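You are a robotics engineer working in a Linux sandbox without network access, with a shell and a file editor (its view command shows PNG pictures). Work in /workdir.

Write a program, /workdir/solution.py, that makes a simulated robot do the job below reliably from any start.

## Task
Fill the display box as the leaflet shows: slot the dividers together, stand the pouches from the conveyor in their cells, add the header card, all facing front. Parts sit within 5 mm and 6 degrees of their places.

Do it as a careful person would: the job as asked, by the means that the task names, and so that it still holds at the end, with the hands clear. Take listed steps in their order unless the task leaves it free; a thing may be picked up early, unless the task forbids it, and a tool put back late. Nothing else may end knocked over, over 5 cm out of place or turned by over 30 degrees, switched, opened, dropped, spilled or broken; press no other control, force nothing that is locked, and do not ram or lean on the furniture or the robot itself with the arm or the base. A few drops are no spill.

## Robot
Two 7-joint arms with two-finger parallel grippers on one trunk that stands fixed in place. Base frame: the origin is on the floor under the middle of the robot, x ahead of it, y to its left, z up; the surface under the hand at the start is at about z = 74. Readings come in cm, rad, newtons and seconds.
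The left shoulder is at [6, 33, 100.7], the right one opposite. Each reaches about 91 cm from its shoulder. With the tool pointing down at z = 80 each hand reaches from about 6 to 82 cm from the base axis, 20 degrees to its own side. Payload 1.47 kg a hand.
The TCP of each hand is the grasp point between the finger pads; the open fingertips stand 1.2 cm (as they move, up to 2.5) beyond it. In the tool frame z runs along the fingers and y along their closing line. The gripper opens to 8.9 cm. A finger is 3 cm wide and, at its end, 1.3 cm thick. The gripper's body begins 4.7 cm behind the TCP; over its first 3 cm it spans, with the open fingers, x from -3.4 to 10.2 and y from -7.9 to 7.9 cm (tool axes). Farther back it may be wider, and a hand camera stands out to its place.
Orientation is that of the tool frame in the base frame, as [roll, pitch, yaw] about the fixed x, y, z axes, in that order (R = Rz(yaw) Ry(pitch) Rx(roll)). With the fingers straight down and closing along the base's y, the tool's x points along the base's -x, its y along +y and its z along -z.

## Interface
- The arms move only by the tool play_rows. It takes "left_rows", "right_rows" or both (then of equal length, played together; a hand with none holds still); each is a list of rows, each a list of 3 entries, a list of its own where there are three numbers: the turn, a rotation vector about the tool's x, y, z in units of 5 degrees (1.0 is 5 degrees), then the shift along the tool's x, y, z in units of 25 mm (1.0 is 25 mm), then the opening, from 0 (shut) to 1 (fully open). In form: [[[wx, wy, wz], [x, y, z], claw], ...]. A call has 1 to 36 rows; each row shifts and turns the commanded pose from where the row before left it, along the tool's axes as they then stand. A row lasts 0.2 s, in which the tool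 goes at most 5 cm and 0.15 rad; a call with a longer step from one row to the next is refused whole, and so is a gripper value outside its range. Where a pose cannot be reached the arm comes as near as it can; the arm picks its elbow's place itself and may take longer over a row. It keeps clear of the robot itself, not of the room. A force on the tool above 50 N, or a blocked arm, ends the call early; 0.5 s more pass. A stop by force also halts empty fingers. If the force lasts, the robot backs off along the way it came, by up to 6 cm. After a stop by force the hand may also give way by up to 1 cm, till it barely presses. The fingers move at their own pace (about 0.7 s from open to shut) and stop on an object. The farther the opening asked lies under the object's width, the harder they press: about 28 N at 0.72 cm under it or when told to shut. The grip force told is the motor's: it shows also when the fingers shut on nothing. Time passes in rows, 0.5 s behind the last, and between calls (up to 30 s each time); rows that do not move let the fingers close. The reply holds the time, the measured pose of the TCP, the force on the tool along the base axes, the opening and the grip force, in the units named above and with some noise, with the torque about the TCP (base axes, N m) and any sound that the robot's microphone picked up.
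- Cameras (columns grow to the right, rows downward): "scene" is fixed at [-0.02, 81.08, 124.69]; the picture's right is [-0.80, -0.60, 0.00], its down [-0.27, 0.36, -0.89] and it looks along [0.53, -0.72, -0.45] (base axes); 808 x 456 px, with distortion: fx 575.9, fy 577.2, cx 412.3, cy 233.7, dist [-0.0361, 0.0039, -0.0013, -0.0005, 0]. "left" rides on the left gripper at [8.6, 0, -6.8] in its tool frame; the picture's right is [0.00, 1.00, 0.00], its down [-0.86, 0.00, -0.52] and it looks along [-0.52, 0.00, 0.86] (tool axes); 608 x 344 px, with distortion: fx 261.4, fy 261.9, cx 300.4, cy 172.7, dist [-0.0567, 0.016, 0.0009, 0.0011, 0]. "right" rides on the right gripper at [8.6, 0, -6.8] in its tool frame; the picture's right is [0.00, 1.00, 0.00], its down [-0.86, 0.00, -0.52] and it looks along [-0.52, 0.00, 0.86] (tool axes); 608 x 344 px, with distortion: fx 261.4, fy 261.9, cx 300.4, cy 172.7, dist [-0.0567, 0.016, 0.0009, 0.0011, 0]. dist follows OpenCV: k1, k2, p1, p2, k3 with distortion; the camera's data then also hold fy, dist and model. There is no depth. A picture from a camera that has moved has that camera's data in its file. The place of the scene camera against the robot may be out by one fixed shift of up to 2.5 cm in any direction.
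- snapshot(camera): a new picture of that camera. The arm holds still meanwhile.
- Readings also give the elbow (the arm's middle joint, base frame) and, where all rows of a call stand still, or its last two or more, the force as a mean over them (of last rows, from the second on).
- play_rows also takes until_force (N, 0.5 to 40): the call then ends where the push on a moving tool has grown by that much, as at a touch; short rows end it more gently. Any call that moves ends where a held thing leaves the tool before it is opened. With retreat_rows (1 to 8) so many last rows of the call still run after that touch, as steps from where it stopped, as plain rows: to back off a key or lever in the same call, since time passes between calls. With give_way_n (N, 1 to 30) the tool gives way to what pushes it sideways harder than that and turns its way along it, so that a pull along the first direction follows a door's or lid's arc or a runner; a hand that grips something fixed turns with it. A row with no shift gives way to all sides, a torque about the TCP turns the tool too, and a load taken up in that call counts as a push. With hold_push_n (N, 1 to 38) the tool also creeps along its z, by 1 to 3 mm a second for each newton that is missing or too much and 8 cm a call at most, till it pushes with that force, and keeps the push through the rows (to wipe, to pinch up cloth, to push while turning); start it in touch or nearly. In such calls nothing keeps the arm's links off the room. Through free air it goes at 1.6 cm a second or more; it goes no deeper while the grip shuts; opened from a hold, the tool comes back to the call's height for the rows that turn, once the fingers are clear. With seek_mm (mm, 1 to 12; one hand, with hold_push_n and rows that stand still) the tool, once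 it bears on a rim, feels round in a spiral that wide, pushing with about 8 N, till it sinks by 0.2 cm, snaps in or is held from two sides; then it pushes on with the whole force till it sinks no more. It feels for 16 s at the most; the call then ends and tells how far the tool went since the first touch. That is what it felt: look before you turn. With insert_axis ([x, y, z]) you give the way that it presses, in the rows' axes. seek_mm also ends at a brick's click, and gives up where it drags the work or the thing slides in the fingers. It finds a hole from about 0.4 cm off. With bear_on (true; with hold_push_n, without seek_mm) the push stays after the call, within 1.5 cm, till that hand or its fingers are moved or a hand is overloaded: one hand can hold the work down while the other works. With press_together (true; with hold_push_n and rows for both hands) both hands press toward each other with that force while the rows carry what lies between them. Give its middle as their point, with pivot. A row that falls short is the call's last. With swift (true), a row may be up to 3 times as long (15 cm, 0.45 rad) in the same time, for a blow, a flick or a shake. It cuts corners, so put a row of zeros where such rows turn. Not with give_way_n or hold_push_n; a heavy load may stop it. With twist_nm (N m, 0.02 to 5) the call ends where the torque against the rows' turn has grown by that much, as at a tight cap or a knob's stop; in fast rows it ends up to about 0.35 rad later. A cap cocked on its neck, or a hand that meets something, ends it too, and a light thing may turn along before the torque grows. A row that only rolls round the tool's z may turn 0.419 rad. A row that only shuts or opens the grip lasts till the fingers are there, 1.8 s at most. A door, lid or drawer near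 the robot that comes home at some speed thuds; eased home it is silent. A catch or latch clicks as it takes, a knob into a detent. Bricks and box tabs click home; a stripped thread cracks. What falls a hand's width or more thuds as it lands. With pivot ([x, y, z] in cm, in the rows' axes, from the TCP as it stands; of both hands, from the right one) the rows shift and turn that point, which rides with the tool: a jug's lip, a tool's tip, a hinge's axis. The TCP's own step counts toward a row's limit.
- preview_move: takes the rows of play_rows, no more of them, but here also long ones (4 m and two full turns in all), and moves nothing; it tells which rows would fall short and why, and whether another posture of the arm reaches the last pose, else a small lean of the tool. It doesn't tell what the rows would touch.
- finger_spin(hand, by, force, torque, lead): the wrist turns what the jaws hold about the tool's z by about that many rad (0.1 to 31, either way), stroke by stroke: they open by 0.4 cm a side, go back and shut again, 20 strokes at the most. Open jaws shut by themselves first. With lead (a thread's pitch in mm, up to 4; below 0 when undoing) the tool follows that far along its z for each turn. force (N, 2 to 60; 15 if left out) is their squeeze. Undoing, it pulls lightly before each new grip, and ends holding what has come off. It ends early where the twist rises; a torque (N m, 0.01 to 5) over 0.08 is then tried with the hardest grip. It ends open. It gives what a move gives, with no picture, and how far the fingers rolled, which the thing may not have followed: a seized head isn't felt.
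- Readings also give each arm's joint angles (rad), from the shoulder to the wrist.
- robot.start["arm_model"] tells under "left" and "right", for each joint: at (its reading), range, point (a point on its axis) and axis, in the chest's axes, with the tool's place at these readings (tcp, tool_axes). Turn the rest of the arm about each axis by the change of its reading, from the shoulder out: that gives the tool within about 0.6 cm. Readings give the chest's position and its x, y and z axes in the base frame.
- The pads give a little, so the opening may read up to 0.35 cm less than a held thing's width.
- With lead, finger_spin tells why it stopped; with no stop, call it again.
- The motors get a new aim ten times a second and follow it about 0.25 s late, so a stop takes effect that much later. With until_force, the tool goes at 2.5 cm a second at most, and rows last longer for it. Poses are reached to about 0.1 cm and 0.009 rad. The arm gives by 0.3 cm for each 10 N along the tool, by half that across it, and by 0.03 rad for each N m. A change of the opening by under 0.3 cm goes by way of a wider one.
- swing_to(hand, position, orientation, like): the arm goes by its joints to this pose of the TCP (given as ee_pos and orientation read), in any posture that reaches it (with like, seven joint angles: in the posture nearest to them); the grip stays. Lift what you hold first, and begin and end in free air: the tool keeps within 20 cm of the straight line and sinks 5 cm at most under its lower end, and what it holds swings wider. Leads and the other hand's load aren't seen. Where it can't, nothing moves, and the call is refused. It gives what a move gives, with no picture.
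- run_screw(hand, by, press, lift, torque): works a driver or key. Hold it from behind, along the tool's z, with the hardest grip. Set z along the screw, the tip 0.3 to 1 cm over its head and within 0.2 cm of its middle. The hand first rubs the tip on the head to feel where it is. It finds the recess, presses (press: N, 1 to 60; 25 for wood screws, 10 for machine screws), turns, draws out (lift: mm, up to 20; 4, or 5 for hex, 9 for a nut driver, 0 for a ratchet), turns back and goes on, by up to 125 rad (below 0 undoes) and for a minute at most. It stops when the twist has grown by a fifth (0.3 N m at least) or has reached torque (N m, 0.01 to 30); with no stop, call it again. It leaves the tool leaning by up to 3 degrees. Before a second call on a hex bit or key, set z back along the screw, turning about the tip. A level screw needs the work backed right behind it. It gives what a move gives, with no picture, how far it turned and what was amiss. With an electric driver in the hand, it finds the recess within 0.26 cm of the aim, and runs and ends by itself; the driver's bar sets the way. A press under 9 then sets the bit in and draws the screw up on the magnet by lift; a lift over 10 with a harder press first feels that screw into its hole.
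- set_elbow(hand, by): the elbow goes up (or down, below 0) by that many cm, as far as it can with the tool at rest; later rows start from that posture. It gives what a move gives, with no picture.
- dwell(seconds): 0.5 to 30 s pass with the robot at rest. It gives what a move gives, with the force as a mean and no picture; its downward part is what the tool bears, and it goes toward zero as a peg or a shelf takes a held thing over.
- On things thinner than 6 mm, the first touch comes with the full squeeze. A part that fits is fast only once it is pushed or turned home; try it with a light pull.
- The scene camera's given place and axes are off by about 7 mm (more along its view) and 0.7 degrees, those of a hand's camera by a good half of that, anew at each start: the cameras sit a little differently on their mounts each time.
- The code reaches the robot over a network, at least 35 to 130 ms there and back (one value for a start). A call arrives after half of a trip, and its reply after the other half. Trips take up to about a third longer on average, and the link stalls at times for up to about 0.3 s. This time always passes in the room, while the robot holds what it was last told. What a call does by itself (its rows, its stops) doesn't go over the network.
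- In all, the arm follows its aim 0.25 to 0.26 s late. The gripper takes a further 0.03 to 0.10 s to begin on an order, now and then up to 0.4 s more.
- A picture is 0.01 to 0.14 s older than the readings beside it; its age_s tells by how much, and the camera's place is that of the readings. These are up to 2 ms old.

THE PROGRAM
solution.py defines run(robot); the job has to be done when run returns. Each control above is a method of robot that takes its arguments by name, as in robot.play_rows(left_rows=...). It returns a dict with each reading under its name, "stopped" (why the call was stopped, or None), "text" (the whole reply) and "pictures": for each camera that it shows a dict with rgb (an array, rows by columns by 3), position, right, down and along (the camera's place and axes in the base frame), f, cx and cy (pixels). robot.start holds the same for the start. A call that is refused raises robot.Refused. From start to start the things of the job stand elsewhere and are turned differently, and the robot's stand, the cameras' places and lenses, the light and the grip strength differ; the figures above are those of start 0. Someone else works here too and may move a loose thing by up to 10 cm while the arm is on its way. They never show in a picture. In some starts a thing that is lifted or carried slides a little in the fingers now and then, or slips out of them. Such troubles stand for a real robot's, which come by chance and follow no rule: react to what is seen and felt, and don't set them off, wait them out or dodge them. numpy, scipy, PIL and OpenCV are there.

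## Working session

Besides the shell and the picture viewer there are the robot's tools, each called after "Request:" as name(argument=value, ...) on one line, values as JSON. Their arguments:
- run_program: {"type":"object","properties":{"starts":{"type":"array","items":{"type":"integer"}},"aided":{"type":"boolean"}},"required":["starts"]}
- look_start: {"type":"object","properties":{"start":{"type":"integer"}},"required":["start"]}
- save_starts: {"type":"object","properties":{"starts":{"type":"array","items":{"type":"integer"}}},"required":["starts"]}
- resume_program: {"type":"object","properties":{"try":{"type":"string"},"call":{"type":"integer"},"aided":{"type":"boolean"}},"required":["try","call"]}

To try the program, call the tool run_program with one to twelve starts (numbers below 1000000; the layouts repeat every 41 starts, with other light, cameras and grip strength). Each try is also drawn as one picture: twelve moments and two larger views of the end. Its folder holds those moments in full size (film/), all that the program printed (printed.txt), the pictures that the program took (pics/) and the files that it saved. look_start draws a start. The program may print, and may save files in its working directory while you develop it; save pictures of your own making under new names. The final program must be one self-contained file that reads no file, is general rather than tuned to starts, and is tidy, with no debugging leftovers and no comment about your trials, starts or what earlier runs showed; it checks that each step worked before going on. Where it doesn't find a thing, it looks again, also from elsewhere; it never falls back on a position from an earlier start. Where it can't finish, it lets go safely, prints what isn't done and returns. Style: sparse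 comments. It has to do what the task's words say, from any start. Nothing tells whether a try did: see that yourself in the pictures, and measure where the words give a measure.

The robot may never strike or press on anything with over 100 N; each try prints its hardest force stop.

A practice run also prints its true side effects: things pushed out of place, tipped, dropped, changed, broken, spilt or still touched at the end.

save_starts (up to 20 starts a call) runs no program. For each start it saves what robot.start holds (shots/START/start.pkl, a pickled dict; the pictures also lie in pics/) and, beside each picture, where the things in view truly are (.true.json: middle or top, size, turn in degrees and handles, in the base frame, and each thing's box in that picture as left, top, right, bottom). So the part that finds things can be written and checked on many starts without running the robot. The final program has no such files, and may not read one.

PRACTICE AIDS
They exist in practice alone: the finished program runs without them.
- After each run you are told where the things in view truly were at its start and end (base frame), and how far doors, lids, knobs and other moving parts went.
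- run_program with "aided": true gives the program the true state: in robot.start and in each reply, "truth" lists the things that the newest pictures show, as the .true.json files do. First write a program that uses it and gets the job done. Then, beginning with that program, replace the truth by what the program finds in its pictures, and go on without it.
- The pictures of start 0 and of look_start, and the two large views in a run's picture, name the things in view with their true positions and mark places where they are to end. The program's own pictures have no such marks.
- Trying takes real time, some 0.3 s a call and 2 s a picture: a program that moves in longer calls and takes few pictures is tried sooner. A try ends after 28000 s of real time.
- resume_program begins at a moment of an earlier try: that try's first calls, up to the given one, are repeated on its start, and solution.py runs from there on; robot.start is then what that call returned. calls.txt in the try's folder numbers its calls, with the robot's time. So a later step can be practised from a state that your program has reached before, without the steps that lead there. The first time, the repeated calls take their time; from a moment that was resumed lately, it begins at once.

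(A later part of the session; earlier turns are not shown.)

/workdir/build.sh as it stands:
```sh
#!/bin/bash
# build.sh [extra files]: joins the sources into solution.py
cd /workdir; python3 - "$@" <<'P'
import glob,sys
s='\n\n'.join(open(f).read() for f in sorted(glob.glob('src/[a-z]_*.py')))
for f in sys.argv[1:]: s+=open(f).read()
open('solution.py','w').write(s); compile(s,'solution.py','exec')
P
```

```bash
cd /workdir; cat src/a_shape.py src/b_things.py
```

```text
"""Fills the display box: dividers, nine pouches, header card. Lengths in cm, angles in degrees."""
import collections
import contextlib
import copy
import functools
import itertools

import cv2
import numpy as np
from scipy.sparse import coo_matrix
from scipy.sparse.csgraph import dijkstra
from scipy.spatial.transform import Rotation as Rot

EYE3 = np.eye(3)
UP = EYE3[2]
DOWN = np.diag([-1.0, 1.0, -1.0])
SIGNS = np.array(list(itertools.product((-1.0, 1.0), repeat=3)))
FLAVOURS = ("teal", "yellow", "red")
TABLE = 74.0
FULL_OPEN = 8.9


def turn(axis, degrees):
    return Rot.from_euler(axis, degrees, degrees=True).as_matrix()


def spun(vector):
    return Rot.from_rotvec(vector, degrees=True).as_matrix()


def wrap(degrees):
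    return (degrees + 180.0) % 360.0 - 180.0


def unit(v):
    return v / np.linalg.norm(v, axis=-1, keepdims=True)


def angle_between(Ra, Rb):
    return float(np.degrees(Rot.from_matrix(Ra.T @ Rb).magnitude()))


def tipped(R, line):
    """The attitude nearest to R that has its x along this line."""
    return Rot.align_vectors([np.sign(R[:, 0] @ line) * line], [R[:, 0]])[0].as_matrix() @ R


def lattice(ticks):
    return np.stack(np.meshgrid(*ticks, indexing="ij"), -1)


class Blocks:
    """A set of oriented boxes."""

    def __init__(self, centre, half, axes):
        self.centre, self.half, self.axes = centre, half, axes

    @staticmethod
    def spanning(*spans):
        """From (x0, x1, y0, y1, z0, z1) tuples."""
        s = np.array(spans, float).reshape(-1, 3, 2)
        return Blocks(s.mean(2), np.abs(s[..., 1] - s[..., 0]) / 2, np.tile(EYE3, (len(s), 1, 1)))

    @staticmethod
    def joined(sets):
        sets = list(sets) + [Blocks.spanning()]
        return Blocks(*(np.concatenate([getattr(s, k) for s in sets]) for k in ("centre", "half", "axes")))

    def placed(self, p, R):
        """At one pose, or copied to each of a stack of poses."""
        p, R = np.reshape(p, (-1, 1, 3)), np.reshape(R, (-1, 1, 3, 3))
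        centre = p + (R @ self.centre[..., None])[..., 0]
        axes = np.broadcast_to(R @ self.axes, centre.shape + (3,))
        return Blocks(centre.reshape(-1, 3), np.tile(self.half, (len(centre), 1)), axes.reshape(-1, 3, 3))

    def swollen(self, by):
        return Blocks(self.centre, self.half + by, self.axes)

    def corners(self):
        return self.centre[:, None] + (SIGNS * self.half[:, None]) @ self.axes.transpose(0, 2, 1)

    def edges(self):
        """The ends of all edges."""
        pairs = [(a, a + b) for a in range(8) for b in (1, 2, 4) if not a & b]
        return self.corners()[:, pairs].reshape(-1, 2, 3)

    def reach(self):
        return (np.abs(self.axes) @ self.half[..., None])[..., 0]

    def separators(self, other, i, j):
        """For these pairs of boxes, the lines that may part them and their joint half length along each."""
        A, B = self.axes[i].transpose(0, 2, 1), other.axes[j].transpose(0, 2, 1)
        crossed = np.cross(A[:, :, None], B[:, None]).reshape(-1, 9, 3)
        lines = np.concatenate([A, B, crossed / (np.linalg.norm(crossed, axis=2, keepdims=True) + 1e-9)], 1)
        spans = np.abs(lines @ self.axes[i]) @ self.half[i][..., None] + np.abs(lines @ other.axes[j]) @ other.half[j][..., None]
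        return lines, np.where(np.abs(lines).sum(2) > 0.9, spans[..., 0], np.inf)

    def gaps(self, other, far=2.0):
        """For each box, a lower bound of its distance to the other set."""
        i, j = np.nonzero((np.abs(self.centre[:, None] - other.centre) - self.reach()[:, None] - other.reach()).max(2) < far)
        lines, spans = self.separators(other, i, j)
        gap = np.abs(lines @ (self.centre[i] - other.centre[j])[..., None])[..., 0] - spans
        out = np.full(len(self.centre), far)
        np.minimum.at(out, i, gap.max(1, initial=-np.inf))
        return out

    def room(self, p, R, other):
        """The least gap with this set at each of a stack of poses."""
        return self.placed(p, R).gaps(other).reshape(-1, len(self.centre)).min(1)

    def gap_field(self, other, ticks, far=2.0):
        """The least gap with this set shifted to each point of a grid."""
        i, j = np.indices((len(self.centre), len(other.centre))).reshape(2, -1)
        middles, reaches = other.centre[j] - self.centre[i], self.reach()[i] + other.reach()[j] + far
        bounds = np.array([np.searchsorted(ticks[k], [middles[:, k] - reaches[:, k], middles[:, k] + reaches[:, k]]) for k in range(3)])
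        near = (bounds[:, 0] < bounds[:, 1]).all(0)
        points = lattice(ticks)
        out = np.full(points.shape[:3], far)
        for lines, spans, middle, ends in zip(*self.separators(other, i[near], j[near]), middles[near], bounds.transpose(2, 0, 1)[near]):
            window = tuple(slice(*end) for end in ends)
            gap = (np.abs(lines @ (points[window] - middle).reshape(-1, 3).T) - spans[:, None]).max(0)
            out[window] = np.minimum(out[window], gap.reshape(out[window].shape))
        return out

    def hit(self, origin, rays, swell=0.15):
        """How far along each ray the first box begins; inf where all are missed."""
        o = np.einsum("...ki,kij->...kj", origin[..., None, :] - self.centre, self.axes)
        d = (rays @ np.hstack([*self.axes, np.zeros((3, 0))])).reshape(rays.shape[:-1] + self.half.shape) + 1e-9
        middle, depth = -o / d, (self.half + swell) / np.abs(d)
        near, far = (middle - depth).max(-1), (middle + depth).min(-1)
        return np.where((near <= far) & (far > 0), np.maximum(near, 0), np.inf).min(-1, initial=np.inf)


def cuboid(*span):
    return Blocks.spanning(span).corners()[0]
# Parts have their thickness along x (the front looks along -x), their width along y and their top along z.
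# The box's frame stands on the table under the middle of its cells.
COLOURS = ("card",) + FLAVOURS
FLOOR, RIM, BACK_TOP, BACK_FACE = 0.35, 5.95, 7.3, 7.7
BELT_TOP, BELT_MIDDLE, RACK_FLOOR, RACK_TOP, TABLE_EDGE = 6.0, 18.0, 0.8, 2.7, -13.2
ROW_PITCH, COLUMN_PITCH = 4.7, 7.9
# How far a pose may be off along and about a thing's own axes.
STANDING = np.array([1.0, 1.0, 0.004, 0.02, 0.02, 12.0])
RACKED = np.array([0.6, 0.6, 0.004, 0.02, 0.6, 2.0])
LEANING = np.array([0.6, 0.6, 0.004, 0.02, 3.0, 2.0])
ANYHOW = np.array([0.6, 0.6, 0.6, 6.0, 6.0, 6.0])


class Thing:
    """A rigid thing: blocks bound it, patches are convex areas of one colour, marks sample its skin, rim a card's edges."""

    def __init__(self, kind, blocks, colours=(), patches=(), marks=None, hull=None, rim=None):
        self.kind, self.blocks, self.colours, self.patches, self.rim = kind, blocks, colours, patches, rim
        self.name = kind if kind != "pouch" else colours[0] + " pouch"
        self.hull = blocks.corners().reshape(-1, 3) if hull is None else hull
        self.half = np.abs(self.hull).max(0)
        self.radius = np.linalg.norm(self.half) + 0.5
        if marks is not None:
            self.point, self.normal, self.area = marks[:, :3], marks[:, 3:6], marks[:, 6]
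            self.colour, self.chance = marks[:, 7].astype(int), marks[:, 8]
        self.p, self.R = None, EYE3
        self.play = {"pouch": STANDING, "header card": LEANING}.get(kind, RACKED)
        self.home, self.place, self.doubt = None, None, None
        self.done = self.fallen = self.caught = False

    def world(self, points):
        return points @ self.R.T + self.p

    def local(self, points):
        return (points - self.p) @ self.R

    def solid(self):
        return self.blocks.placed(self.p, self.R)

    def foot(self):
        """The height of the lowest point over the table."""
        return self.world(self.hull)[:, 2].min() - TABLE


def flat_marks(span, normal, colour, step, chance=0.95):
    ends = np.reshape(span, (3, 2)).astype(float)
    size = ends[:, 1] - ends[:, 0]
    counts = np.maximum(np.round(size / step), 1).astype(int)
    points = ends[:, 0] + (np.array(list(np.ndindex(*counts))) + 0.5) / counts * size
    area = np.prod(size[size > 0]) / len(points)
    return np.array([[*p, *normal, area, COLOURS.index(colour), chance] for p in points])


def rim_marks(*edges):
    """From (y0, z0, y1, z1) of edges that have the card on their left: rows of point, direction, outward normal, length."""
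    rows = []
    for (y0, z0, y1, z1), x in itertools.product(edges, (-0.15, 0.15)):
        a, b = np.array([x, y0, z0]), np.array([x, y1, z1])
        length = np.linalg.norm(b - a)
        n, along = int(length ** 0.8) + 2, (b - a) / length
        rows += [[*(a + (b - a) * (k + 0.5) / n), *along, 0, along[2], -along[1], length / n] for k in range(n)]
    return np.array(rows)


def make_box():
    guides = [(x0, x1, 11.7 * s, 12.5 * s, FLOOR, 5.5) for x0, x1 in ((-6.9, -2.7), (-2, 2), (2.7, 6.9)) for s in (-1, 1)]
    blocks = Blocks.spanning(
        (-7.2, -6.9, -12.8, 12.8, 0, RIM), (BACK_FACE, 8, -12.8, 12.8, 0, BACK_TOP), (6.9, 7.2, -12.8, 12.8, 0, 5.2),
        (-7.2, 8, -12.8, -12.5, 0, RIM), (-7.2, 8, 12.5, 12.8, 0, RIM), (-6.9, 6.9, -11.7, 11.7, 0, FLOOR), *guides)
    patches = [("card", cuboid(-7.2, 8, -12.8, 12.8, 0, RIM), None),
               ("card", cuboid(BACK_FACE, 8, -12.8, 12.8, 0, BACK_TOP), None)]
    marks = [flat_marks((-7.2, 8, -12.8, 12.8, RIM, RIM), UP, "card", 2.2)]
    marks += [flat_marks((-7.2, 8, y, y, 0, RIM), (0, np.sign(y), 0), "card", 3) for y in (-12.8, 12.8)]
    marks += [flat_marks((-7.2, -7.2, y - 4.2, y + 4.2, 0, RIM), (-1, 0, 0), c, 3, 0.4)
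              for y, c in zip((8.5, 0, -8.5), FLAVOURS)]
    return Thing("box", blocks, ("card",), patches, np.vstack(marks))


def make_divider(kind):
    half, slot, side = (12.35, COLUMN_PITCH / 2, 1) if kind == "long divider" else (6.75, ROW_PITCH / 2, -1)
    span = (-0.15, 0.15, -half, half, -2.75, 2.75)
    marks = [flat_marks((x, x) + span[2:], (np.sign(x), 0, 0), "card", half / 9) for x in span[:2]]
    marks += [flat_marks(span[:4] + (z, z), (0, 0, np.sign(z)), "card", 2, 0.7) for z in span[4:]]
    end, edges = half - 0.55, [(slot - 0.75, 2.75, 0.75 - slot, 2.75)]
    edges += [(-end, -2.75, end, -2.75), (half, -2.2, half, 2.2), (-half, 2.2, -half, -2.2)]
    edges += [(end, 2.75, slot + 0.75, 2.75), (-slot - 0.75, 2.75, -end, 2.75)]
    edges += [edge for y in (-slot, slot) for edge in ((y + 0.25, 2.2, y + 0.25, 0), (y - 0.25, 0, y - 0.25, 2.2))]
    return Thing(kind, Blocks.spanning(span), ("card",), [("card", cuboid(*span), None)], np.vstack(marks),
                 rim=rim_marks(*side * np.array(edges)))


def make_header():
    span, front = (-0.15, 0.15, -12.3, 12.3, -9, 9), np.array([-1.0, 0, 0])
    bands = [(c, (-0.15, -0.15, y - 4.1, y + 4.1, -3.4, 5.28)) for y, c in zip((8.2, 0, -8.2), FLAVOURS)]
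    patches = [(c, cuboid(*s), front) for c, s in bands] + [("card", cuboid(*span), -front)]
    marks = [flat_marks(s, front, c, 1.6, 0.9) for c, s in bands]
    marks.append(flat_marks((0.15, 0.15) + span[2:], -front, "card", 2.5))
    rim = rim_marks((-12, -9, 12, -9), (12.3, -8.5, 12.3, 8.5), (12, 9, -12, 9), (-12.3, 8.5, -12.3, -8.5))
    return Thing("header card", Blocks.spanning(span), COLOURS, patches, np.vstack(marks), rim=rim)


def pouch_skin(side, across, z):
    """A point of the front (side -1) or back (1); across runs from -1 to 1."""
    bulge = np.interp(z, [-5.5, -3.5, -1.5, 0.5, 2.5, 4.25], [1.73, 1.65, 1.5, 1.12, 0.45, 0.03])
    return np.array([side * bulge * (1 - across ** 2) ** 0.72, across * min(3.28 + 0.054 * z, 3.5), z])


def make_pouch(flavour):
    body = np.array([pouch_skin(s, a, z) for s in (-1, 1) for a in np.sin(np.linspace(-1, 1, 13) * np.pi / 2)
                     for z in (-5.5, -3.5, -1.5, 0.5, 2.5, 4.25)])
    marks = []
    for side, a, z in itertools.product((-1, 1), np.linspace(-6 / 7, 6 / 7, 7), np.linspace(-4.95, 4.95, 10)):
        p = pouch_skin(side, a, z)
        n = side * np.cross(pouch_skin(side, a + 0.14, z) - pouch_skin(side, a - 0.14, z),
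                            pouch_skin(side, a, z + 0.55) - pouch_skin(side, a, z - 0.55))
        if side < 0:
            blank = np.hypot(p[1] / 1.7, (z + 0.5) / 1.45) < 1
            chance = 0.65 if abs(p[1]) < 2.3 and (1.2 < z < 3.6 or -4.2 < z < -2.2) else 0.92
        else:
            blank, chance = abs(p[1]) < 2.45 and -4 < z < 3.4, 0.92
        marks.append([*p, *unit(n), np.linalg.norm(n), COLOURS.index(flavour), 0.04 if blank or z > 4.25 else chance])
    marks += [[*pouch_skin(s, a, -5.5) * [0.5, 1, 1], 0, 0, -1, 2.3, COLOURS.index(flavour), 0.6]
              for s in (-1, 1) for a in (-0.55, 0, 0.55)]
    blocks = Blocks.spanning((-1.7, 1.7, -2, 2, -5.5, 0), (-1.1, 1.1, -3.3, 3.3, -5.5, 2.5), (-0.45, 0.45, -3.5, 3.5, 2.5, 5.5))
    hull = np.vstack([body, cuboid(0, 0, -3.5, 3.5, 5.5, 5.5)])
    return Thing("pouch", blocks, (flavour,), [(flavour, body, None)], np.array(marks), hull)


def make_part(kind, flavour=FLAVOURS[0]):
    return make_pouch(flavour) if kind == "pouch" else make_header() if kind == "header card" else make_divider(kind)


def make_fixtures():
    """The bench, the leaflet on its stand and the box's printed front, in the frame of the box between its stops."""
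    stops = [(x - 2.15, x + 2.15, y - 2.2, y + 2.2, 0, 1.2) for x in (-6.35, 7.2) for y in (-12.15, 12.15)]
    racks = [(-7.3, 7.3, 24, 37, 0, RACK_FLOOR), (-5, 5, -33, -21, 0, RACK_FLOOR)]
    racks += [(x + 0.25 * s, x + 1.25 * s, y - 6.1, y + 6.1, 0, RACK_TOP)
              for x, y in ((-5.5, 30.5), (0, 30.5), (5.5, 30.5), (-3, -27), (3, -27)) for s in (-1, 1)]
    conveyor = [(12.75, 23.2, -66, 48, 2.4, 5.6), (13.4, 22.5, -66, 48, 2.4, BELT_TOP)]
    conveyor += [(12.1, 23.8, y - 2.2, y + 2.2, 0, 2.7) for y in (-49, 39)]
    bench = Blocks.spanning((TABLE_EDGE, 90, -150, 150, -8, 0), *conveyor, *racks, *stops)
    sheet = Blocks.spanning((-1.5, 3, -23, 23, -17, 17)).placed([40.4, -5, 22.3], turn("y", 35))
    stand = Blocks.spanning((28.5, 50, -28, 18, 0, 10))
    panel = Blocks.spanning((-7.2, -7.1, -12.8, 12.8, 0, RIM - 0.3))
    return [Thing("bench", bench), Thing("leaflet", Blocks.joined([sheet, stand]), COLOURS), Thing("front panel", panel, FLAVOURS)]


def finger_tip(opening):
    """How far the fingertips stand beyond the TCP."""
    return 2.5 - 1.3 * (opening / FULL_OPEN) ** 2.5


def finger_blocks(opening):
    y, tip = opening / 2, finger_tip(opening)
    return Blocks.spanning(*[span for s in (-1, 1) for span in ((-1.5, 1.5, s * y, s * (y + 1.3), tip - 4.2, tip),
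                                                                (-1.9, 1.9, s * y, s * (y + 2.8), -4.7, tip - 3.8))])


def wrist_blocks(opening):
    wide = max(5.1, opening / 2 + 3.45)
    return Blocks.spanning((-3.4, 3.4, -wide, wide, -8, -4.7), (-5.6, 5.6, -5.1, 5.1, -30, -8), (3.4, 10.6, -2.6, 2.6, -11, -4.9))


def hand_blocks(opening):
    return Blocks.joined([finger_blocks(opening), wrist_blocks(opening)])
```

```bash
cd /workdir; cat dev/hook.py; cat dev/log.sh; ./build.sh dev/hook.py; ls runs | tail -5
```

```text
# ---- development logging ----
import pickle, time as _time, traceback
np.set_printoptions(precision=2, suppress=True, linewidth=200)
class _Spy:
    def __init__(s, robot):
        s.r = robot; s.start = robot.start; s.Refused = robot.Refused; s.truth = []; s.t = 0; s.n = 0; s.np = 0; s.hooks = []
        s.note(robot.start)
    def note(s, r):
        s.truth = r.get('truth', s.truth); s.t = r.get('time', s.t)
    def __getattr__(s, k):
        def f(**kw):
            if s.n > _S.get('limit', 1500): raise RuntimeError('call limit')
            r = getattr(s.r, k)(**kw); s.n += 1; s.note(r)
            for u in s.truth:
                if u['name'] == 'display box':
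                    b = np.r_[u['centre'], u['yaw'] / 4, u['tilt'] / 4]; b0 = _S.setdefault('box0', b)
                    if np.abs(b - b0).max() > .45 and s.np != _S.get('boxp'): _S['box0'] = b; _S['boxp'] = s.np; _log('BOX MOVED', (b - b0).round(1))
            ex = [x for x in r['text'].split('\n') if x.startswith('heard')]
            if ex: _log('HEARD', ex)
            if k == 'snapshot':
                c = kw['camera']; shot = dict(r['pictures'][c]); rgb = shot.pop('rgb'); s.np += 1
                j = _S['job']; a = j.arms[c == 'right']
                cv2.imwrite(f'p{s.np:03d}.png', rgb[:, :, ::-1])
                pickle.dump(dict(shot=shot, truth=r.get('truth'), hand=c, mount=a.mount.copy(), frame=a.frame(), width=float(a.read('width')), call=s.n,
                                 other=j.arms[c == 'left'].solid().__dict__, things=[(t.name, t.p, t.R) for t in [j.box] + j.cards + j.pouches]), open(f'p{s.np:03d}.pkl', 'wb'))
            if k == 'set_elbow': _log('elbow', kw, r[kw['hand'] + '_elbow'])
            return r
        return f
_S = {}
def _log(*a):
    r = _S['robot']; print(f'{r.t:6.1f} c{r.n} p{r.np}', *a)
_NAMES = {'long divider': 'long', 'short divider': 'short', 'header card': 'header', 'pouch': 'mini pouch', 'box': 'display box'}
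def _true(t):
    c = [u for u in _S['robot'].truth if _NAMES[t.kind] in u['name']]
    if t.p is None or not c: return None
    p = t.p + ([.4, 0, 3.7] if t.kind == 'box' else 0)
    return min(c, key=lambda u: np.linalg.norm(p - u['centre'])), p
def _cmp(t):
    if t.p is None: return f'{t.name} None'
    yaw = np.degrees(np.arctan2(t.R[1, 1], t.R[0, 1])) - 180; tilt = np.degrees(np.arccos(np.clip(t.R[2, 2], -1, 1)))
    b = _S['job'].box
    s = f'{t.name} at {b.local(t.p).round(1) if t is not b else t.p} y{wrap(yaw):.0f} t{tilt:.0f}'
    r = _true(t)
    if r: u, p = r; s += f" ERR {p - u['centre']} dy{wrap(yaw - u['yaw']):.0f} T{u['tilt']}"
    return s
def _wrap(cls, name, after):
    f = getattr(cls, name)
    def g(self, *a, **k):
        t0 = _time.process_time(); r = f(self, *a, **k); s = after(self, r, *a, **k)
        if s is not None: _log(name, s, f'[{_time.process_time() - t0:.1f}s]')
        return r
    setattr(cls, name, g)
def _play(a, r, poses, **k):
    j = np.degrees(a.read('joint angles')); sp, ro, be = a.posture(a.aim)
    if not r and 'left the tool' not in str(a.last['stopped']) and not ('until_force' in k and a.last['stopped']) or (abs(a.roll() - ro) > 25 and abs(a.roll()) > 140):
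        return f"{a.name} {'ok' if r else 'FAIL'} {a.last['stopped']} want {poses[-1]} off {a.measured() - poses[-1]} spare {sp:.1f} roll {a.roll():.0f}/{ro:.0f} bend {j[5]:.0f}/{be:.0f}"
_wrap(Arm, 'play', _play)
_wrap(Workplace, 'fit_box', lambda j, r, P, s, *x, **k: f"{r:.2f} {_cmp(j.box)} yaw {np.degrees(np.arctan2(j.box.R[1,0],j.box.R[0,0])):.2f}" + (f" {j.arms[0].mount} {j.arms[1].mount} doubt {j.box.doubt}" if 'mounts' in k else '') if len(P) > 1 or r < .65 else None)
_wrap(Arm, 'unwind', lambda a, r: f"{a.name} {a.read('joint angles')}")
_wrap(Evidence, 'climb', lambda e, r, p, *a, **k: f'crease score {r[2].max():.0f} views {len(e.views)}' if len(p) == 3 and e.creased else None)

_wrap(Workplace, 'find_delivered', lambda j, r, t, P: _cmp(t))
_wrap(Workplace, 'confirm', lambda j, r, t, P, *a: None if r else f'NO {_cmp(t)} {np.round(agreement(t, P, j.others(t)), 2)}')
_wrap(Workplace, 'locate', lambda j, r, t, *a: f'{_cmp(t)} doubt {t.doubt[[0,1,4,5]]}')
def _odd(t):
    b = _S['job'].box; o = []
    for u in _S['robot'].truth:
        q = b.local(np.array(u['centre']))
        if _NAMES[t.kind] in u['name'] and (u['tilt'] > 4 or not any(v is not t and v.p is not None and np.linalg.norm(v.p - u['centre']) < 1 for v in _S['job'].cards + _S['job'].pouches)): o.append(f"{q.round(1)} y{u['yaw']:.0f} T{u['tilt']}")
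    return o
_wrap(Workplace, 'search', lambda j, r, t, *a: ' | '.join(f'{s:.0f} {j.box.local(p).round(1)} t{np.degrees(np.arccos(R[2,2])):.0f}' for s, p, R in r[:2]) + f' TRUE {_odd(t)}')
_wrap(Workplace, 'has_stayed', lambda j, r, t, P: None if r else f'NO {_cmp(t)} {np.round(agreement(t, [P], j.others(t)), 2)}')
_wrap(Workplace, 'pin_down', lambda j, r, t, *a: f'{r} {_cmp(t)}')
_wrap(Workplace, 'travel', lambda j, r, a, g: None if r else f'NO {a.name} {a.aim} -> {g}')
_wrap(Workplace, 'look', lambda j, r, t, *a: None if r else f'NO {t.name}')
_wrap(Job, 'relay_plan', lambda j, r, t, *w: f'{r and (round(r.cost,1), r.arm.name, r.grasp.width, round(angle_between(r.grasp.R, r.grasp.held_R)), j.box.local(r.goal[0]).round())}'.replace('array','').replace('np.float64',''))
_wrap(Job, 'put_aside', lambda j, r, a: f'{j.box.local(a.aim[:3])}')
_wrap(Job, 'shove', lambda j, r, t, w: f'{r} {_cmp(t)}')
_move = Arm.move
def _move2(a, *g, **k):
    r = _move(a, *g, **k)
    if a.opening == 0 and not a.load and _S.get('shoves') and k.get('step') == .5 and k.get('until_force') in (7, 15): _log('  stroke', r, str(a.last['stopped'])[:18], 'at', _S['job'].box.local(a.measured()[:3]), a.measured()[3:].round(), 'want', _S['job'].box.local(g[-1][:3]), 'F', a.read('wrist_force'))
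    return r
Arm.move = _move2
_wrap(Job, 'check_hold', lambda j, r, a: f'{a.load and _cmp(a.load)}')
_wrap(Job, 'recheck_pouches', lambda j, r, P: ' '.join(_cmp(t).split('ERR')[-1] for t in P))
_wrap(Job, 'take', lambda j, r, t, P, p: f"{r} {p.arm.name} {p.arm.aim[3:].round()} {_cmp(t)} w{p.arm.read('width')} {[t.name for t in j.strayed] or ''}")
def _held(j, a):
    j.follow_load(a); return f"{_cmp(a.load)} w{a.read('width')}"
_wrap(Job, 'carry', lambda j, r, a, g: f'{r} {_held(j, a)}')
_wrap(Job, 'lower', lambda j, r, a, *x: f"{r:.2f} F{a.read('wrist_force')} " + (_held(j, a) if a.load else ''))
_wrap(Arm, 'grip', lambda a, r, w: (_S.update(gt=_S['robot'].t, gp=a.aim.copy()) if w == 0 else None))
def _slip(a, r):
    if r and _S.get('said') != _S['gt']:
        _S['said'] = _S['gt']; return f"SLIP {a.load.name} after {_S['robot'].t - _S['gt']:.1f} s, moved {(a.measured() - _S['gp'])[:3]}"
_wrap(Arm, 'has_lost', _slip)
_wrap(Router, 'corners', lambda r, c: f'{[_S["job"].box.local(p[:3]).round().tolist() for p in [r.ends[0]] + c]}'.replace('.0', '') if c and r.arm.load and _S.get('routes') else None if c else f'NONE {r.ends} {r.room} {r.strain}')
_Job_init = Job.__init__
def _init(self, robot):
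    _S['job'] = self; _Job_init(self, robot)
Job.__init__ = _init
_run = run
def run(robot):
    _S['robot'] = _Spy(robot)
    try:
        _run(_S['robot'])
    except Exception:
        traceback.print_exc(file=__import__('sys').stdout)
    _log('END cpu', round(_time.process_time()))
    print(' ' * 2500)
#!/bin/bash
# log.sh run: the lines that tell of drops and recovery
for r in /workdir/runs/$1*; do echo "== $(basename $r)"; grep -v '^ *$' $r/printed.txt | grep -v " lower \| carry \| locate \|take True.* w0\.[23][0-9]* *\[\|find_delivered\| elbow \|fit_box\|DROP on${X:+\|$X}" | sed 's/doubt.*\] \[/[/; s/ \[[0-9.]*s\]$//; s/  */ /g; s/ divider at//; s/ pouch at//; s/^ *[0-9.]* c[0-9]* //; s/\[ /[/g' | cut -c1-${W:-170} | tail -${N:-45}; done
031_start11
031_start12
031_start13
031_start14
031_start9
```

Request:
run_program(starts=[1044,1045,1046,1047,1048,1049,1050,1051,1052,1053], aided=true)

```text
start 1044: the program ran to its end; ended at 820 s after 389 calls; force stops 0; side effects: none; picture: runs/032_start1044/film.png
truly, at the start (base frame, cm): long divider strip middle [41.5, 30.5, 77.5], turned -90.0 degrees; short divider strip middle [44.0, -27.0, 77.6], turned -90.0 degrees; long divider strip middle [47.0, 30.5, 77.5], turned -90.0 degrees; short divider strip middle [50.0, -27.0, 77.6], turned -90.0 degrees; header card middle [52.9, 30.5, 83.8], turned -90.0 degrees; mini pouch middle [66.4, 41.6, 85.5], turned -131.0 degrees; mini pouch middle [66.0, 29.5, 85.5], turned -90.0 degrees; mini pouch middle [65.7, 20.6, 85.5], turned -86.0 degrees; mini pouch middle [65.1, 8.6, 85.5], turned -90.0 degrees; mini pouch middle [64.7, -2.7, 85.5], turned -90.0 degrees; mini pouch middle [65.4, -13.2, 85.5], turned -98.0 degrees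; mini pouch middle [66.6, -21.5, 85.5], turned 179.0 degrees; mini pouch middle [65.3, -31.9, 85.5], turned -89.0 degrees; mini pouch middle [65.1, -42.9, 85.5], turned 85.0 degrees; display box middle [47.4, 0.0, 77.7], turned -90.0 degrees
truly, at the end (base frame, cm): long divider strip middle [49.5, 0.1, 77.1], turned -90.0 degrees; short divider strip middle [47.2, 4.0, 77.1], turned -180.0 degrees; long divider strip middle [44.8, 0.1, 77.1], turned -90.0 degrees; short divider strip middle [47.2, -3.9, 77.1], turned 0.0 degrees; header card middle [54.7, 0.2, 83.4], turned -90.0 degrees; mini pouch middle [52.0, 0.0, 79.9], turned -90.0 degrees; mini pouch middle [51.9, 7.8, 79.9], turned -90.0 degrees; mini pouch middle [51.9, -7.9, 79.9], turned -90.0 degrees; mini pouch middle [47.2, -7.8, 79.9], turned -89.0 degrees; mini pouch middle [47.3, 7.9, 79.9], turned -90.0 degrees; mini pouch middle [47.4, 0.1, 79.9], turned -90.0 degrees; mini pouch middle [42.6, 7.8, 79.9], turned -90.0 degrees; mini pouch middle [42.6, 0.1, 79.9], turned -90.0 degrees; mini pouch middle [42.5, -7.9, 79.9], turned -90.0 degrees

start 1045: the program ran to its end; ended at 760 s after 381 calls; force stops 0; side effects: none; picture: runs/032_start1045/film.png
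truly, at the start (base frame, cm): long divider strip middle [36.5, 40.5, 77.5], turned -90.0 degrees; short divider strip middle [39.0, -17.0, 77.6], turned -90.0 degrees; long divider strip middle [42.0, 40.5, 77.5], turned -90.0 degrees; short divider strip middle [45.0, -17.0, 77.6], turned -90.0 degrees; header card middle [47.9, 40.5, 83.8], turned -90.0 degrees; mini pouch middle [60.6, 51.9, 85.5], turned -15.0 degrees; mini pouch middle [58.8, 41.4, 85.5], turned -149.0 degrees; mini pouch middle [60.0, 31.4, 85.5], turned 60.0 degrees; mini pouch middle [59.8, 18.2, 85.5], turned -95.0 degrees; mini pouch middle [59.3, 9.3, 85.5], turned -87.0 degrees; mini pouch middle [60.5, -1.5, 85.5], turned -96.0 degrees; mini pouch middle [60.6, -11.6, 85.5], turned -86.0 degrees; mini pouch middle [60.7, -25.4, 85.5], turned -85.0 degrees; mini pouch middle [61.5, -36.1, 85.5], turned 92.0 degrees; display box middle [42.4, 10.0, 77.7], turned -90.0 degrees
truly, at the end (base frame, cm): long divider strip middle [44.4, 9.9, 77.1], turned -90.0 degrees; short divider strip middle [42.0, 13.9, 77.1], turned 0.0 degrees; long divider strip middle [39.7, 9.8, 77.1], turned -90.0 degrees; short divider strip middle [42.2, 5.9, 77.1], turned -180.0 degrees; header card middle [49.3, 9.9, 83.4], turned -90.0 degrees; mini pouch middle [46.7, 10.0, 79.9], turned -90.0 degrees; mini pouch middle [46.8, 18.0, 79.9], turned -90.0 degrees; mini pouch middle [46.8, 2.1, 79.9], turned -90.0 degrees; mini pouch middle [42.1, 2.0, 79.9], turned -90.0 degrees; mini pouch middle [42.0, 17.9, 79.9], turned -90.0 degrees; mini pouch middle [42.1, 10.0, 79.9], turned -90.0 degrees; mini pouch middle [37.5, 18.0, 79.9], turned -90.0 degrees; mini pouch middle [37.4, 9.8, 79.9], turned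 -90.0 degrees; mini pouch middle [37.4, 2.1, 79.9], turned -90.0 degrees; nut pouch middle [18.8, -92.5, 92.8], turned -87.0 degrees

start 1046: the program ran to its end; ended at 942 s after 461 calls; force stops 0; side effects: none; picture: runs/032_start1046/film.png
truly, at the start (base frame, cm): long divider strip middle [46.5, 30.5, 77.5], turned -90.0 degrees; short divider strip middle [49.0, -27.0, 77.6], turned -90.0 degrees; long divider strip middle [52.0, 30.5, 77.5], turned -90.0 degrees; short divider strip middle [55.0, -27.0, 77.6], turned -90.0 degrees; header card middle [57.9, 30.5, 83.8], turned -90.0 degrees; mini pouch middle [71.3, 42.0, 85.5], turned 148.0 degrees; mini pouch middle [69.0, 29.8, 85.5], turned -89.0 degrees; mini pouch middle [70.4, 19.2, 85.5], turned -81.0 degrees; mini pouch middle [70.8, 8.8, 85.5], turned 77.0 degrees; mini pouch middle [69.8, -2.0, 85.5], turned -83.0 degrees; mini pouch middle [70.1, -12.0, 85.5], turned -101.0 degrees; mini pouch middle [69.7, -21.6, 85.5], turned -84.0 degrees; mini pouch middle [70.0, -31.5, 85.5], turned -83.0 degrees; mini pouch middle [70.4, -51.1, 85.5], turned -33.0 degrees; display box middle [52.4, 0.0, 77.7], turned -90.0 degrees
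truly, at the end (base frame, cm): long divider strip middle [54.5, 0.1, 77.1], turned -90.0 degrees; short divider strip middle [52.2, 4.0, 77.1], turned 0.0 degrees; long divider strip middle [49.8, 0.1, 77.1], turned -90.0 degrees; short divider strip middle [52.2, -3.9, 77.1], turned 0.0 degrees; header card middle [59.4, -0.1, 83.4], turned -90.0 degrees; mini pouch middle [56.9, 0.1, 79.9], turned -90.0 degrees; mini pouch middle [56.8, 7.8, 79.9], turned -90.0 degrees; mini pouch middle [56.9, -7.9, 79.9], turned -90.0 degrees; mini pouch middle [52.1, -7.7, 79.9], turned -90.0 degrees; mini pouch middle [52.1, 7.9, 79.9], turned -90.0 degrees; mini pouch middle [52.1, 0.2, 79.9], turned -90.0 degrees; mini pouch middle [47.4, 7.9, 79.9], turned -90.0 degrees; mini pouch middle [47.4, 0.0, 79.9], turned -90.0 degrees; mini pouch middle [47.5, -8.0, 79.9], turned -90.0 degrees

start 1047: the program ran to its end; ended at 857 s after 411 calls; force stops 0; side effects: none; picture: runs/032_start1047/film.png
truly, at the start (base frame, cm): long divider strip middle [41.5, 45.5, 77.5], turned -90.0 degrees; short divider strip middle [44.0, -12.0, 77.6], turned -90.0 degrees; long divider strip middle [47.0, 45.5, 77.5], turned -90.0 degrees; short divider strip middle [50.0, -12.0, 77.6], turned -90.0 degrees; header card middle [52.9, 45.5, 83.8], turned -90.0 degrees; mini pouch middle [65.7, 54.8, 85.5], turned -75.0 degrees; mini pouch middle [66.0, 40.9, 85.5], turned -6.0 degrees; mini pouch middle [66.4, 32.0, 85.5], turned 115.0 degrees; mini pouch middle [64.7, 21.9, 85.5], turned 17.0 degrees; mini pouch middle [65.7, 12.3, 85.5], turned -85.0 degrees; mini pouch middle [66.9, 3.2, 85.5], turned -56.0 degrees; mini pouch middle [65.1, -6.9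, 85.5], turned -79.0 degrees; mini pouch middle [65.2, -16.1, 85.5], turned -82.0 degrees; mini pouch middle [65.7, -26.1, 85.5], turned -89.0 degrees; display box middle [47.4, 15.0, 77.7], turned -90.0 degrees
truly, at the end (base frame, cm): long divider strip middle [49.5, 14.9, 77.1], turned -90.0 degrees; short divider strip middle [47.1, 18.9, 77.1], turned -180.0 degrees; long divider strip middle [44.8, 14.9, 77.1], turned -90.0 degrees; short divider strip middle [47.1, 11.0, 77.1], turned 0.0 degrees; header card middle [54.4, 14.9, 83.4], turned -90.0 degrees; mini pouch middle [51.9, 14.9, 79.9], turned -90.0 degrees; mini pouch middle [51.9, 22.8, 79.9], turned -90.0 degrees; mini pouch middle [51.8, 7.0, 79.9], turned -90.0 degrees; mini pouch middle [47.1, 7.0, 79.9], turned -90.0 degrees; mini pouch middle [47.2, 22.7, 79.9], turned -90.0 degrees; mini pouch middle [47.2, 15.1, 79.9], turned -90.0 degrees; mini pouch middle [42.5, 22.8, 79.9], turned -90.0 degrees; mini pouch middle [42.5, 14.9, 79.9], turned -90.0 degrees; mini pouch middle [42.4, 7.1, 79.9], turned -90.0 degrees; nut pouch middle [23.7, -87.5, 92.8], turned -87.0 degrees

start 1048: the program ran to its end; ended at 834 s after 407 calls; force stops 0; side effects: none; picture: runs/032_start1048/film.png
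truly, at the start (base frame, cm): long divider strip middle [41.5, 30.5, 77.5], turned -90.0 degrees; short divider strip middle [44.0, -27.0, 77.6], turned -90.0 degrees; long divider strip middle [47.0, 30.5, 77.5], turned -90.0 degrees; short divider strip middle [50.0, -27.0, 77.6], turned -90.0 degrees; header card middle [52.9, 30.5, 83.8], turned -90.0 degrees; mini pouch middle [66.4, 39.8, 85.5], turned 163.0 degrees; mini pouch middle [65.2, 30.4, 85.5], turned -84.0 degrees; mini pouch middle [64.0, 18.7, 85.5], turned 56.0 degrees; mini pouch middle [65.0, 9.6, 85.5], turned -85.0 degrees; mini pouch middle [64.6, -3.6, 85.5], turned -17.0 degrees; mini pouch middle [65.1, -12.1, 85.5], turned -94.0 degrees; mini pouch middle [64.0, -22.4, 85.5], turned -90.0 degrees; mini pouch middle [65.1, -33.2, 85.5], turned -84.0 degrees; mini pouch middle [63.6, -46.2, 85.5], turned 147.0 degrees; display box middle [47.4, 0.0, 77.7], turned -90.0 degrees
truly, at the end (base frame, cm): long divider strip middle [49.5, 0.1, 77.1], turned -90.0 degrees; short divider strip middle [47.1, 4.0, 77.1], turned -180.0 degrees; long divider strip middle [44.8, 0.1, 77.1], turned -90.0 degrees; short divider strip middle [47.2, -3.8, 77.1], turned -180.0 degrees; header card middle [54.6, 0.1, 83.4], turned -90.0 degrees; mini pouch middle [51.9, 0.0, 79.9], turned -90.0 degrees; mini pouch middle [52.0, 7.9, 79.9], turned -90.0 degrees; mini pouch middle [52.0, -7.9, 79.9], turned -90.0 degrees; mini pouch middle [47.3, -7.9, 79.9], turned -90.0 degrees; mini pouch middle [47.3, 7.9, 79.9], turned -89.0 degrees; mini pouch middle [47.3, 0.0, 79.9], turned -90.0 degrees; mini pouch middle [42.5, 7.6, 79.9], turned -90.0 degrees; mini pouch middle [42.5, 0.0, 79.9], turned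 -90.0 degrees; mini pouch middle [42.5, -7.9, 79.9], turned -90.0 degrees

start 1049: the program ran to its end; ended at 33 s after 12 calls; force stops 0; side effects: none; picture: runs/032_start1049/film.png
truly, at the start (base frame, cm): long divider strip middle [31.5, 30.5, 77.5], turned -90.0 degrees; short divider strip middle [34.0, -27.0, 77.6], turned -90.0 degrees; long divider strip middle [37.0, 30.5, 77.5], turned -90.0 degrees; short divider strip middle [40.0, -27.0, 77.6], turned -90.0 degrees; header card middle [42.9, 30.5, 83.8], turned -90.0 degrees; mini pouch middle [56.0, 39.3, 85.5], turned -62.0 degrees; mini pouch middle [54.3, 29.2, 85.5], turned -66.0 degrees; mini pouch middle [51.7, 18.5, 85.5], turned -22.0 degrees; mini pouch middle [54.0, 8.6, 85.5], turned -94.0 degrees; mini pouch middle [51.8, -0.9, 85.5], turned -142.0 degrees; mini pouch middle [54.8, -9.6, 85.5], turned -98.0 degrees; mini pouch middle [54.7, -24.7, 85.5], turned -175.0 degrees; mini pouch middle [55.2, -33.5, 85.5], turned 137.0 degrees; mini pouch middle [58.8, -44.5, 85.5], turned 143.0 degrees; display box middle [37.4, 0.0, 77.7], turned -90.0 degrees; display leaflet middle [77.4, -5.0, 96.3], turned -90.0 degrees
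truly, at the end (base frame, cm): long divider strip middle [31.5, 30.5, 77.5], turned -90.0 degrees; short divider strip middle [34.0, -27.0, 77.6], turned -90.0 degrees; long divider strip middle [37.0, 30.5, 77.5], turned -90.0 degrees; short divider strip middle [40.0, -27.0, 77.6], turned -90.0 degrees; header card middle [42.9, 30.5, 83.8], turned -90.0 degrees; mini pouch middle [56.0, 39.3, 85.5], turned -62.0 degrees; mini pouch middle [54.3, 29.2, 85.5], turned -66.0 degrees; mini pouch middle [51.7, 18.5, 85.5], turned -22.0 degrees; mini pouch middle [54.0, 8.6, 85.5], turned -94.0 degrees; mini pouch middle [51.8, -0.9, 85.5], turned -142.0 degrees; mini pouch middle [54.8, -9.6, 85.5], turned -98.0 degrees; mini pouch middle [54.7, -24.7, 85.5], turned -175.0 degrees; mini pouch middle [55.2, -33.5, 85.5], turned 137.0 degrees; mini pouch middle [58.8, -44.5, 85.5], turned 143.0 degrees

start 1050: the program ran to its end; ended at 985 s after 461 calls; force stops 0; side effects: none; picture: runs/032_start1050/film.png
truly, at the start (base frame, cm): long divider strip middle [31.5, 40.5, 77.5], turned -90.0 degrees; short divider strip middle [34.0, -17.0, 77.6], turned -90.0 degrees; long divider strip middle [37.0, 40.5, 77.5], turned -90.0 degrees; short divider strip middle [40.0, -17.0, 77.6], turned -90.0 degrees; header card middle [42.9, 40.5, 83.8], turned -90.0 degrees; mini pouch middle [55.3, 47.5, 85.5], turned -98.0 degrees; mini pouch middle [55.6, 37.6, 85.5], turned 114.0 degrees; mini pouch middle [55.7, 27.9, 85.5], turned -84.0 degrees; mini pouch middle [54.9, 18.0, 85.5], turned -98.0 degrees; mini pouch middle [56.9, 8.1, 85.5], turned -91.0 degrees; mini pouch middle [54.5, -1.5, 85.5], turned -97.0 degrees; mini pouch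 middle [56.4, -11.8, 85.5], turned 163.0 degrees; mini pouch middle [54.9, -19.4, 85.5], turned -169.0 degrees; mini pouch middle [55.8, -28.9, 85.5], turned 57.0 degrees; display box middle [37.4, 10.0, 77.7], turned -90.0 degrees; display leaflet middle [77.4, 5.0, 96.3], turned -90.0 degrees
truly, at the end (base frame, cm): long divider strip middle [39.4, 10.0, 77.1], turned -90.0 degrees; short divider strip middle [37.1, 14.0, 77.1], turned 0.0 degrees; long divider strip middle [34.7, 10.0, 77.1], turned -90.0 degrees; short divider strip middle [37.1, 6.1, 77.1], turned -180.0 degrees; header card middle [44.4, 9.9, 83.4], turned -90.0 degrees; mini pouch middle [41.9, 10.0, 79.9], turned -90.0 degrees; mini pouch middle [41.8, 18.0, 79.9], turned -90.0 degrees; mini pouch middle [41.8, 2.2, 79.9], turned -90.0 degrees; mini pouch middle [37.1, 2.1, 79.9], turned -90.0 degrees; mini pouch middle [37.1, 17.9, 79.9], turned -90.0 degrees; mini pouch middle [37.2, 10.1, 79.9], turned -90.0 degrees; mini pouch middle [32.4, 17.9, 79.9], turned -90.0 degrees; mini pouch middle [32.4, 10.0, 79.9], turned -90.0 degrees; mini pouch middle [32.3, 2.3, 79.9], turned -90.0 degrees; nut pouch middle [13.8, -92.5, 92.8], turned -87.0 degrees

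start 1051: the program ran to its end; ended at 781 s after 377 calls; force stops 0; side effects: none; picture: runs/032_start1051/film.png
truly, at the start (base frame, cm): long divider strip middle [46.5, 35.5, 77.5], turned -90.0 degrees; short divider strip middle [49.0, -22.0, 77.6], turned -90.0 degrees; long divider strip middle [52.0, 35.5, 77.5], turned -90.0 degrees; short divider strip middle [55.0, -22.0, 77.6], turned -90.0 degrees; header card middle [57.9, 35.5, 83.8], turned -90.0 degrees; mini pouch middle [70.0, 43.5, 85.5], turned -98.0 degrees; mini pouch middle [70.0, 33.5, 85.5], turned -91.0 degrees; mini pouch middle [68.4, 23.9, 85.5], turned -138.0 degrees; mini pouch middle [69.0, 12.5, 85.5], turned 4.0 degrees; mini pouch middle [71.2, 3.1, 85.5], turned -27.0 degrees; mini pouch middle [71.1, -5.1, 85.5], turned 39.0 degrees; mini pouch middle [69.4, -16.8, 85.5], turned -88.0 degrees; mini pouch middle [70.2, -27.5, 85.5], turned -88.0 degrees; mini pouch middle [70.4, -36.5, 85.5], turned -96.0 degrees; display box middle [52.4, 5.0, 77.7], turned -90.0 degrees; nut pouch middle [28.8, -97.5, 92.8], turned -87.0 degrees
truly, at the end (base frame, cm): long divider strip middle [54.4, 5.0, 77.1], turned -90.0 degrees; short divider strip middle [52.1, 9.0, 77.1], turned 180.0 degrees; long divider strip middle [49.7, 5.0, 77.1], turned -90.0 degrees; short divider strip middle [52.1, 1.0, 77.1], turned -180.0 degrees; header card middle [59.3, 4.9, 83.4], turned -90.0 degrees; mini pouch middle [56.8, 5.1, 79.9], turned -90.0 degrees; mini pouch middle [56.9, 12.9, 79.9], turned -90.0 degrees; mini pouch middle [56.9, -2.8, 79.9], turned -90.0 degrees; mini pouch middle [52.0, -3.0, 79.9], turned -90.0 degrees; mini pouch middle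 [52.1, 12.8, 79.9], turned -90.0 degrees; mini pouch middle [52.0, 5.1, 79.9], turned -90.0 degrees; mini pouch middle [47.3, 12.9, 79.9], turned -90.0 degrees; mini pouch middle [47.3, 5.2, 79.9], turned -90.0 degrees; mini pouch middle [47.3, -2.9, 79.9], turned -90.0 degrees; nut pouch middle [28.8, -97.5, 92.8], turned -87.0 degrees

start 1052: the program ran to its end; ended at 783 s after 384 calls; force stops 0; side effects: none; picture: runs/032_start1052/film.png
truly, at the start (base frame, cm): long divider strip middle [36.5, 30.5, 77.5], turned -90.0 degrees; short divider strip middle [39.0, -27.0, 77.6], turned -90.0 degrees; long divider strip middle [42.0, 30.5, 77.5], turned -90.0 degrees; short divider strip middle [45.0, -27.0, 77.6], turned -90.0 degrees; header card middle [47.9, 30.5, 83.8], turned -90.0 degrees; mini pouch middle [60.1, 39.6, 85.5], turned -96.0 degrees; mini pouch middle [61.4, 30.1, 85.5], turned -11.0 degrees; mini pouch middle [61.3, 17.9, 85.5], turned 38.0 degrees; mini pouch middle [59.4, 7.9, 85.5], turned -92.0 degrees; mini pouch middle [59.1, -2.7, 85.5], turned -86.0 degrees; mini pouch middle [60.6, -11.7, 85.5], turned -98.0 degrees; mini pouch middle [60.0, -21.5, 85.5], turned -90.0 degrees; mini pouch middle [60.1, -33.5, 85.5], turned -84.0 degrees; mini pouch middle [61.5, -47.2, 85.5], turned -139.0 degrees; display box middle [42.4, 0.0, 77.7], turned -90.0 degrees
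truly, at the end (base frame, cm): long divider strip middle [44.4, 0.1, 77.1], turned -90.0 degrees; short divider strip middle [42.2, 4.0, 77.2], turned 1.0 degrees; long divider strip middle [39.7, 0.0, 77.1], turned -90.0 degrees; short divider strip middle [42.1, -3.9, 77.1], turned -180.0 degrees; header card middle [49.3, 0.0, 83.4], turned -90.0 degrees; mini pouch middle [46.9, -0.1, 79.9], turned -90.0 degrees; mini pouch middle [46.8, 8.0, 79.9], turned -90.0 degrees; mini pouch middle [46.9, -7.8, 79.9], turned -90.0 degrees; mini pouch middle [42.2, -7.9, 79.9], turned -90.0 degrees; mini pouch middle [42.1, 7.9, 79.9], turned -90.0 degrees; mini pouch middle [42.2, 0.1, 79.9], turned -90.0 degrees; mini pouch middle [37.4, 7.8, 79.9], turned -90.0 degrees; mini pouch middle [37.5, -0.1, 79.9], turned -90.0 degrees; mini pouch middle [37.4, -7.8, 79.9], turned -90.0 degrees

start 1053: the program ran to its end; ended at 916 s after 463 calls; force stops 0; side effects: none; picture: runs/032_start1053/film.png
truly, at the start (base frame, cm): long divider strip middle [46.5, 40.5, 77.5], turned -90.0 degrees; short divider strip middle [49.0, -17.0, 77.6], turned -90.0 degrees; long divider strip middle [52.0, 40.5, 77.5], turned -90.0 degrees; short divider strip middle [55.0, -17.0, 77.6], turned -90.0 degrees; header card middle [57.9, 40.5, 83.8], turned -90.0 degrees; mini pouch middle [69.5, 50.9, 85.5], turned 118.0 degrees; mini pouch middle [68.2, 38.5, 85.5], turned -121.0 degrees; mini pouch middle [69.5, 29.1, 85.5], turned -86.0 degrees; mini pouch middle [70.2, 19.6, 85.5], turned -88.0 degrees; mini pouch middle [70.6, 9.2, 85.5], turned -88.0 degrees; mini pouch middle [68.7, -0.1, 85.5], turned 12.0 degrees; mini pouch middle [69.5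, -10.9, 85.5], turned -96.0 degrees; mini pouch middle [70.8, -25.3, 85.5], turned -57.0 degrees; mini pouch middle [68.6, -33.4, 85.5], turned -20.0 degrees; display box middle [52.4, 10.0, 77.7], turned -90.0 degrees
truly, at the end (base frame, cm): long divider strip middle [54.6, 10.1, 77.1], turned -90.0 degrees; short divider strip middle [52.2, 14.0, 77.2], turned 0.0 degrees; long divider strip middle [49.9, 10.1, 77.1], turned -90.0 degrees; short divider strip middle [52.3, 6.1, 77.1], turned 180.0 degrees; header card middle [59.3, 9.9, 83.4], turned -90.0 degrees; mini pouch middle [57.0, 9.8, 79.9], turned -90.0 degrees; mini pouch middle [57.1, 17.9, 79.9], turned -90.0 degrees; mini pouch middle [57.0, 2.1, 79.9], turned -90.0 degrees; mini pouch middle [52.3, 2.2, 79.9], turned -90.0 degrees; mini pouch middle [52.2, 18.0, 79.9], turned -90.0 degrees; mini pouch middle [52.3, 10.1, 79.9], turned -90.0 degrees; mini pouch middle [47.6, 18.0, 79.9], turned -90.0 degrees; mini pouch middle [47.5, 10.0, 79.9], turned -90.0 degrees; mini pouch middle [47.5, 2.2, 79.9], turned -90.0 degrees; nut pouch middle [28.8, -92.5, 92.8], turned -87.0 degrees
```

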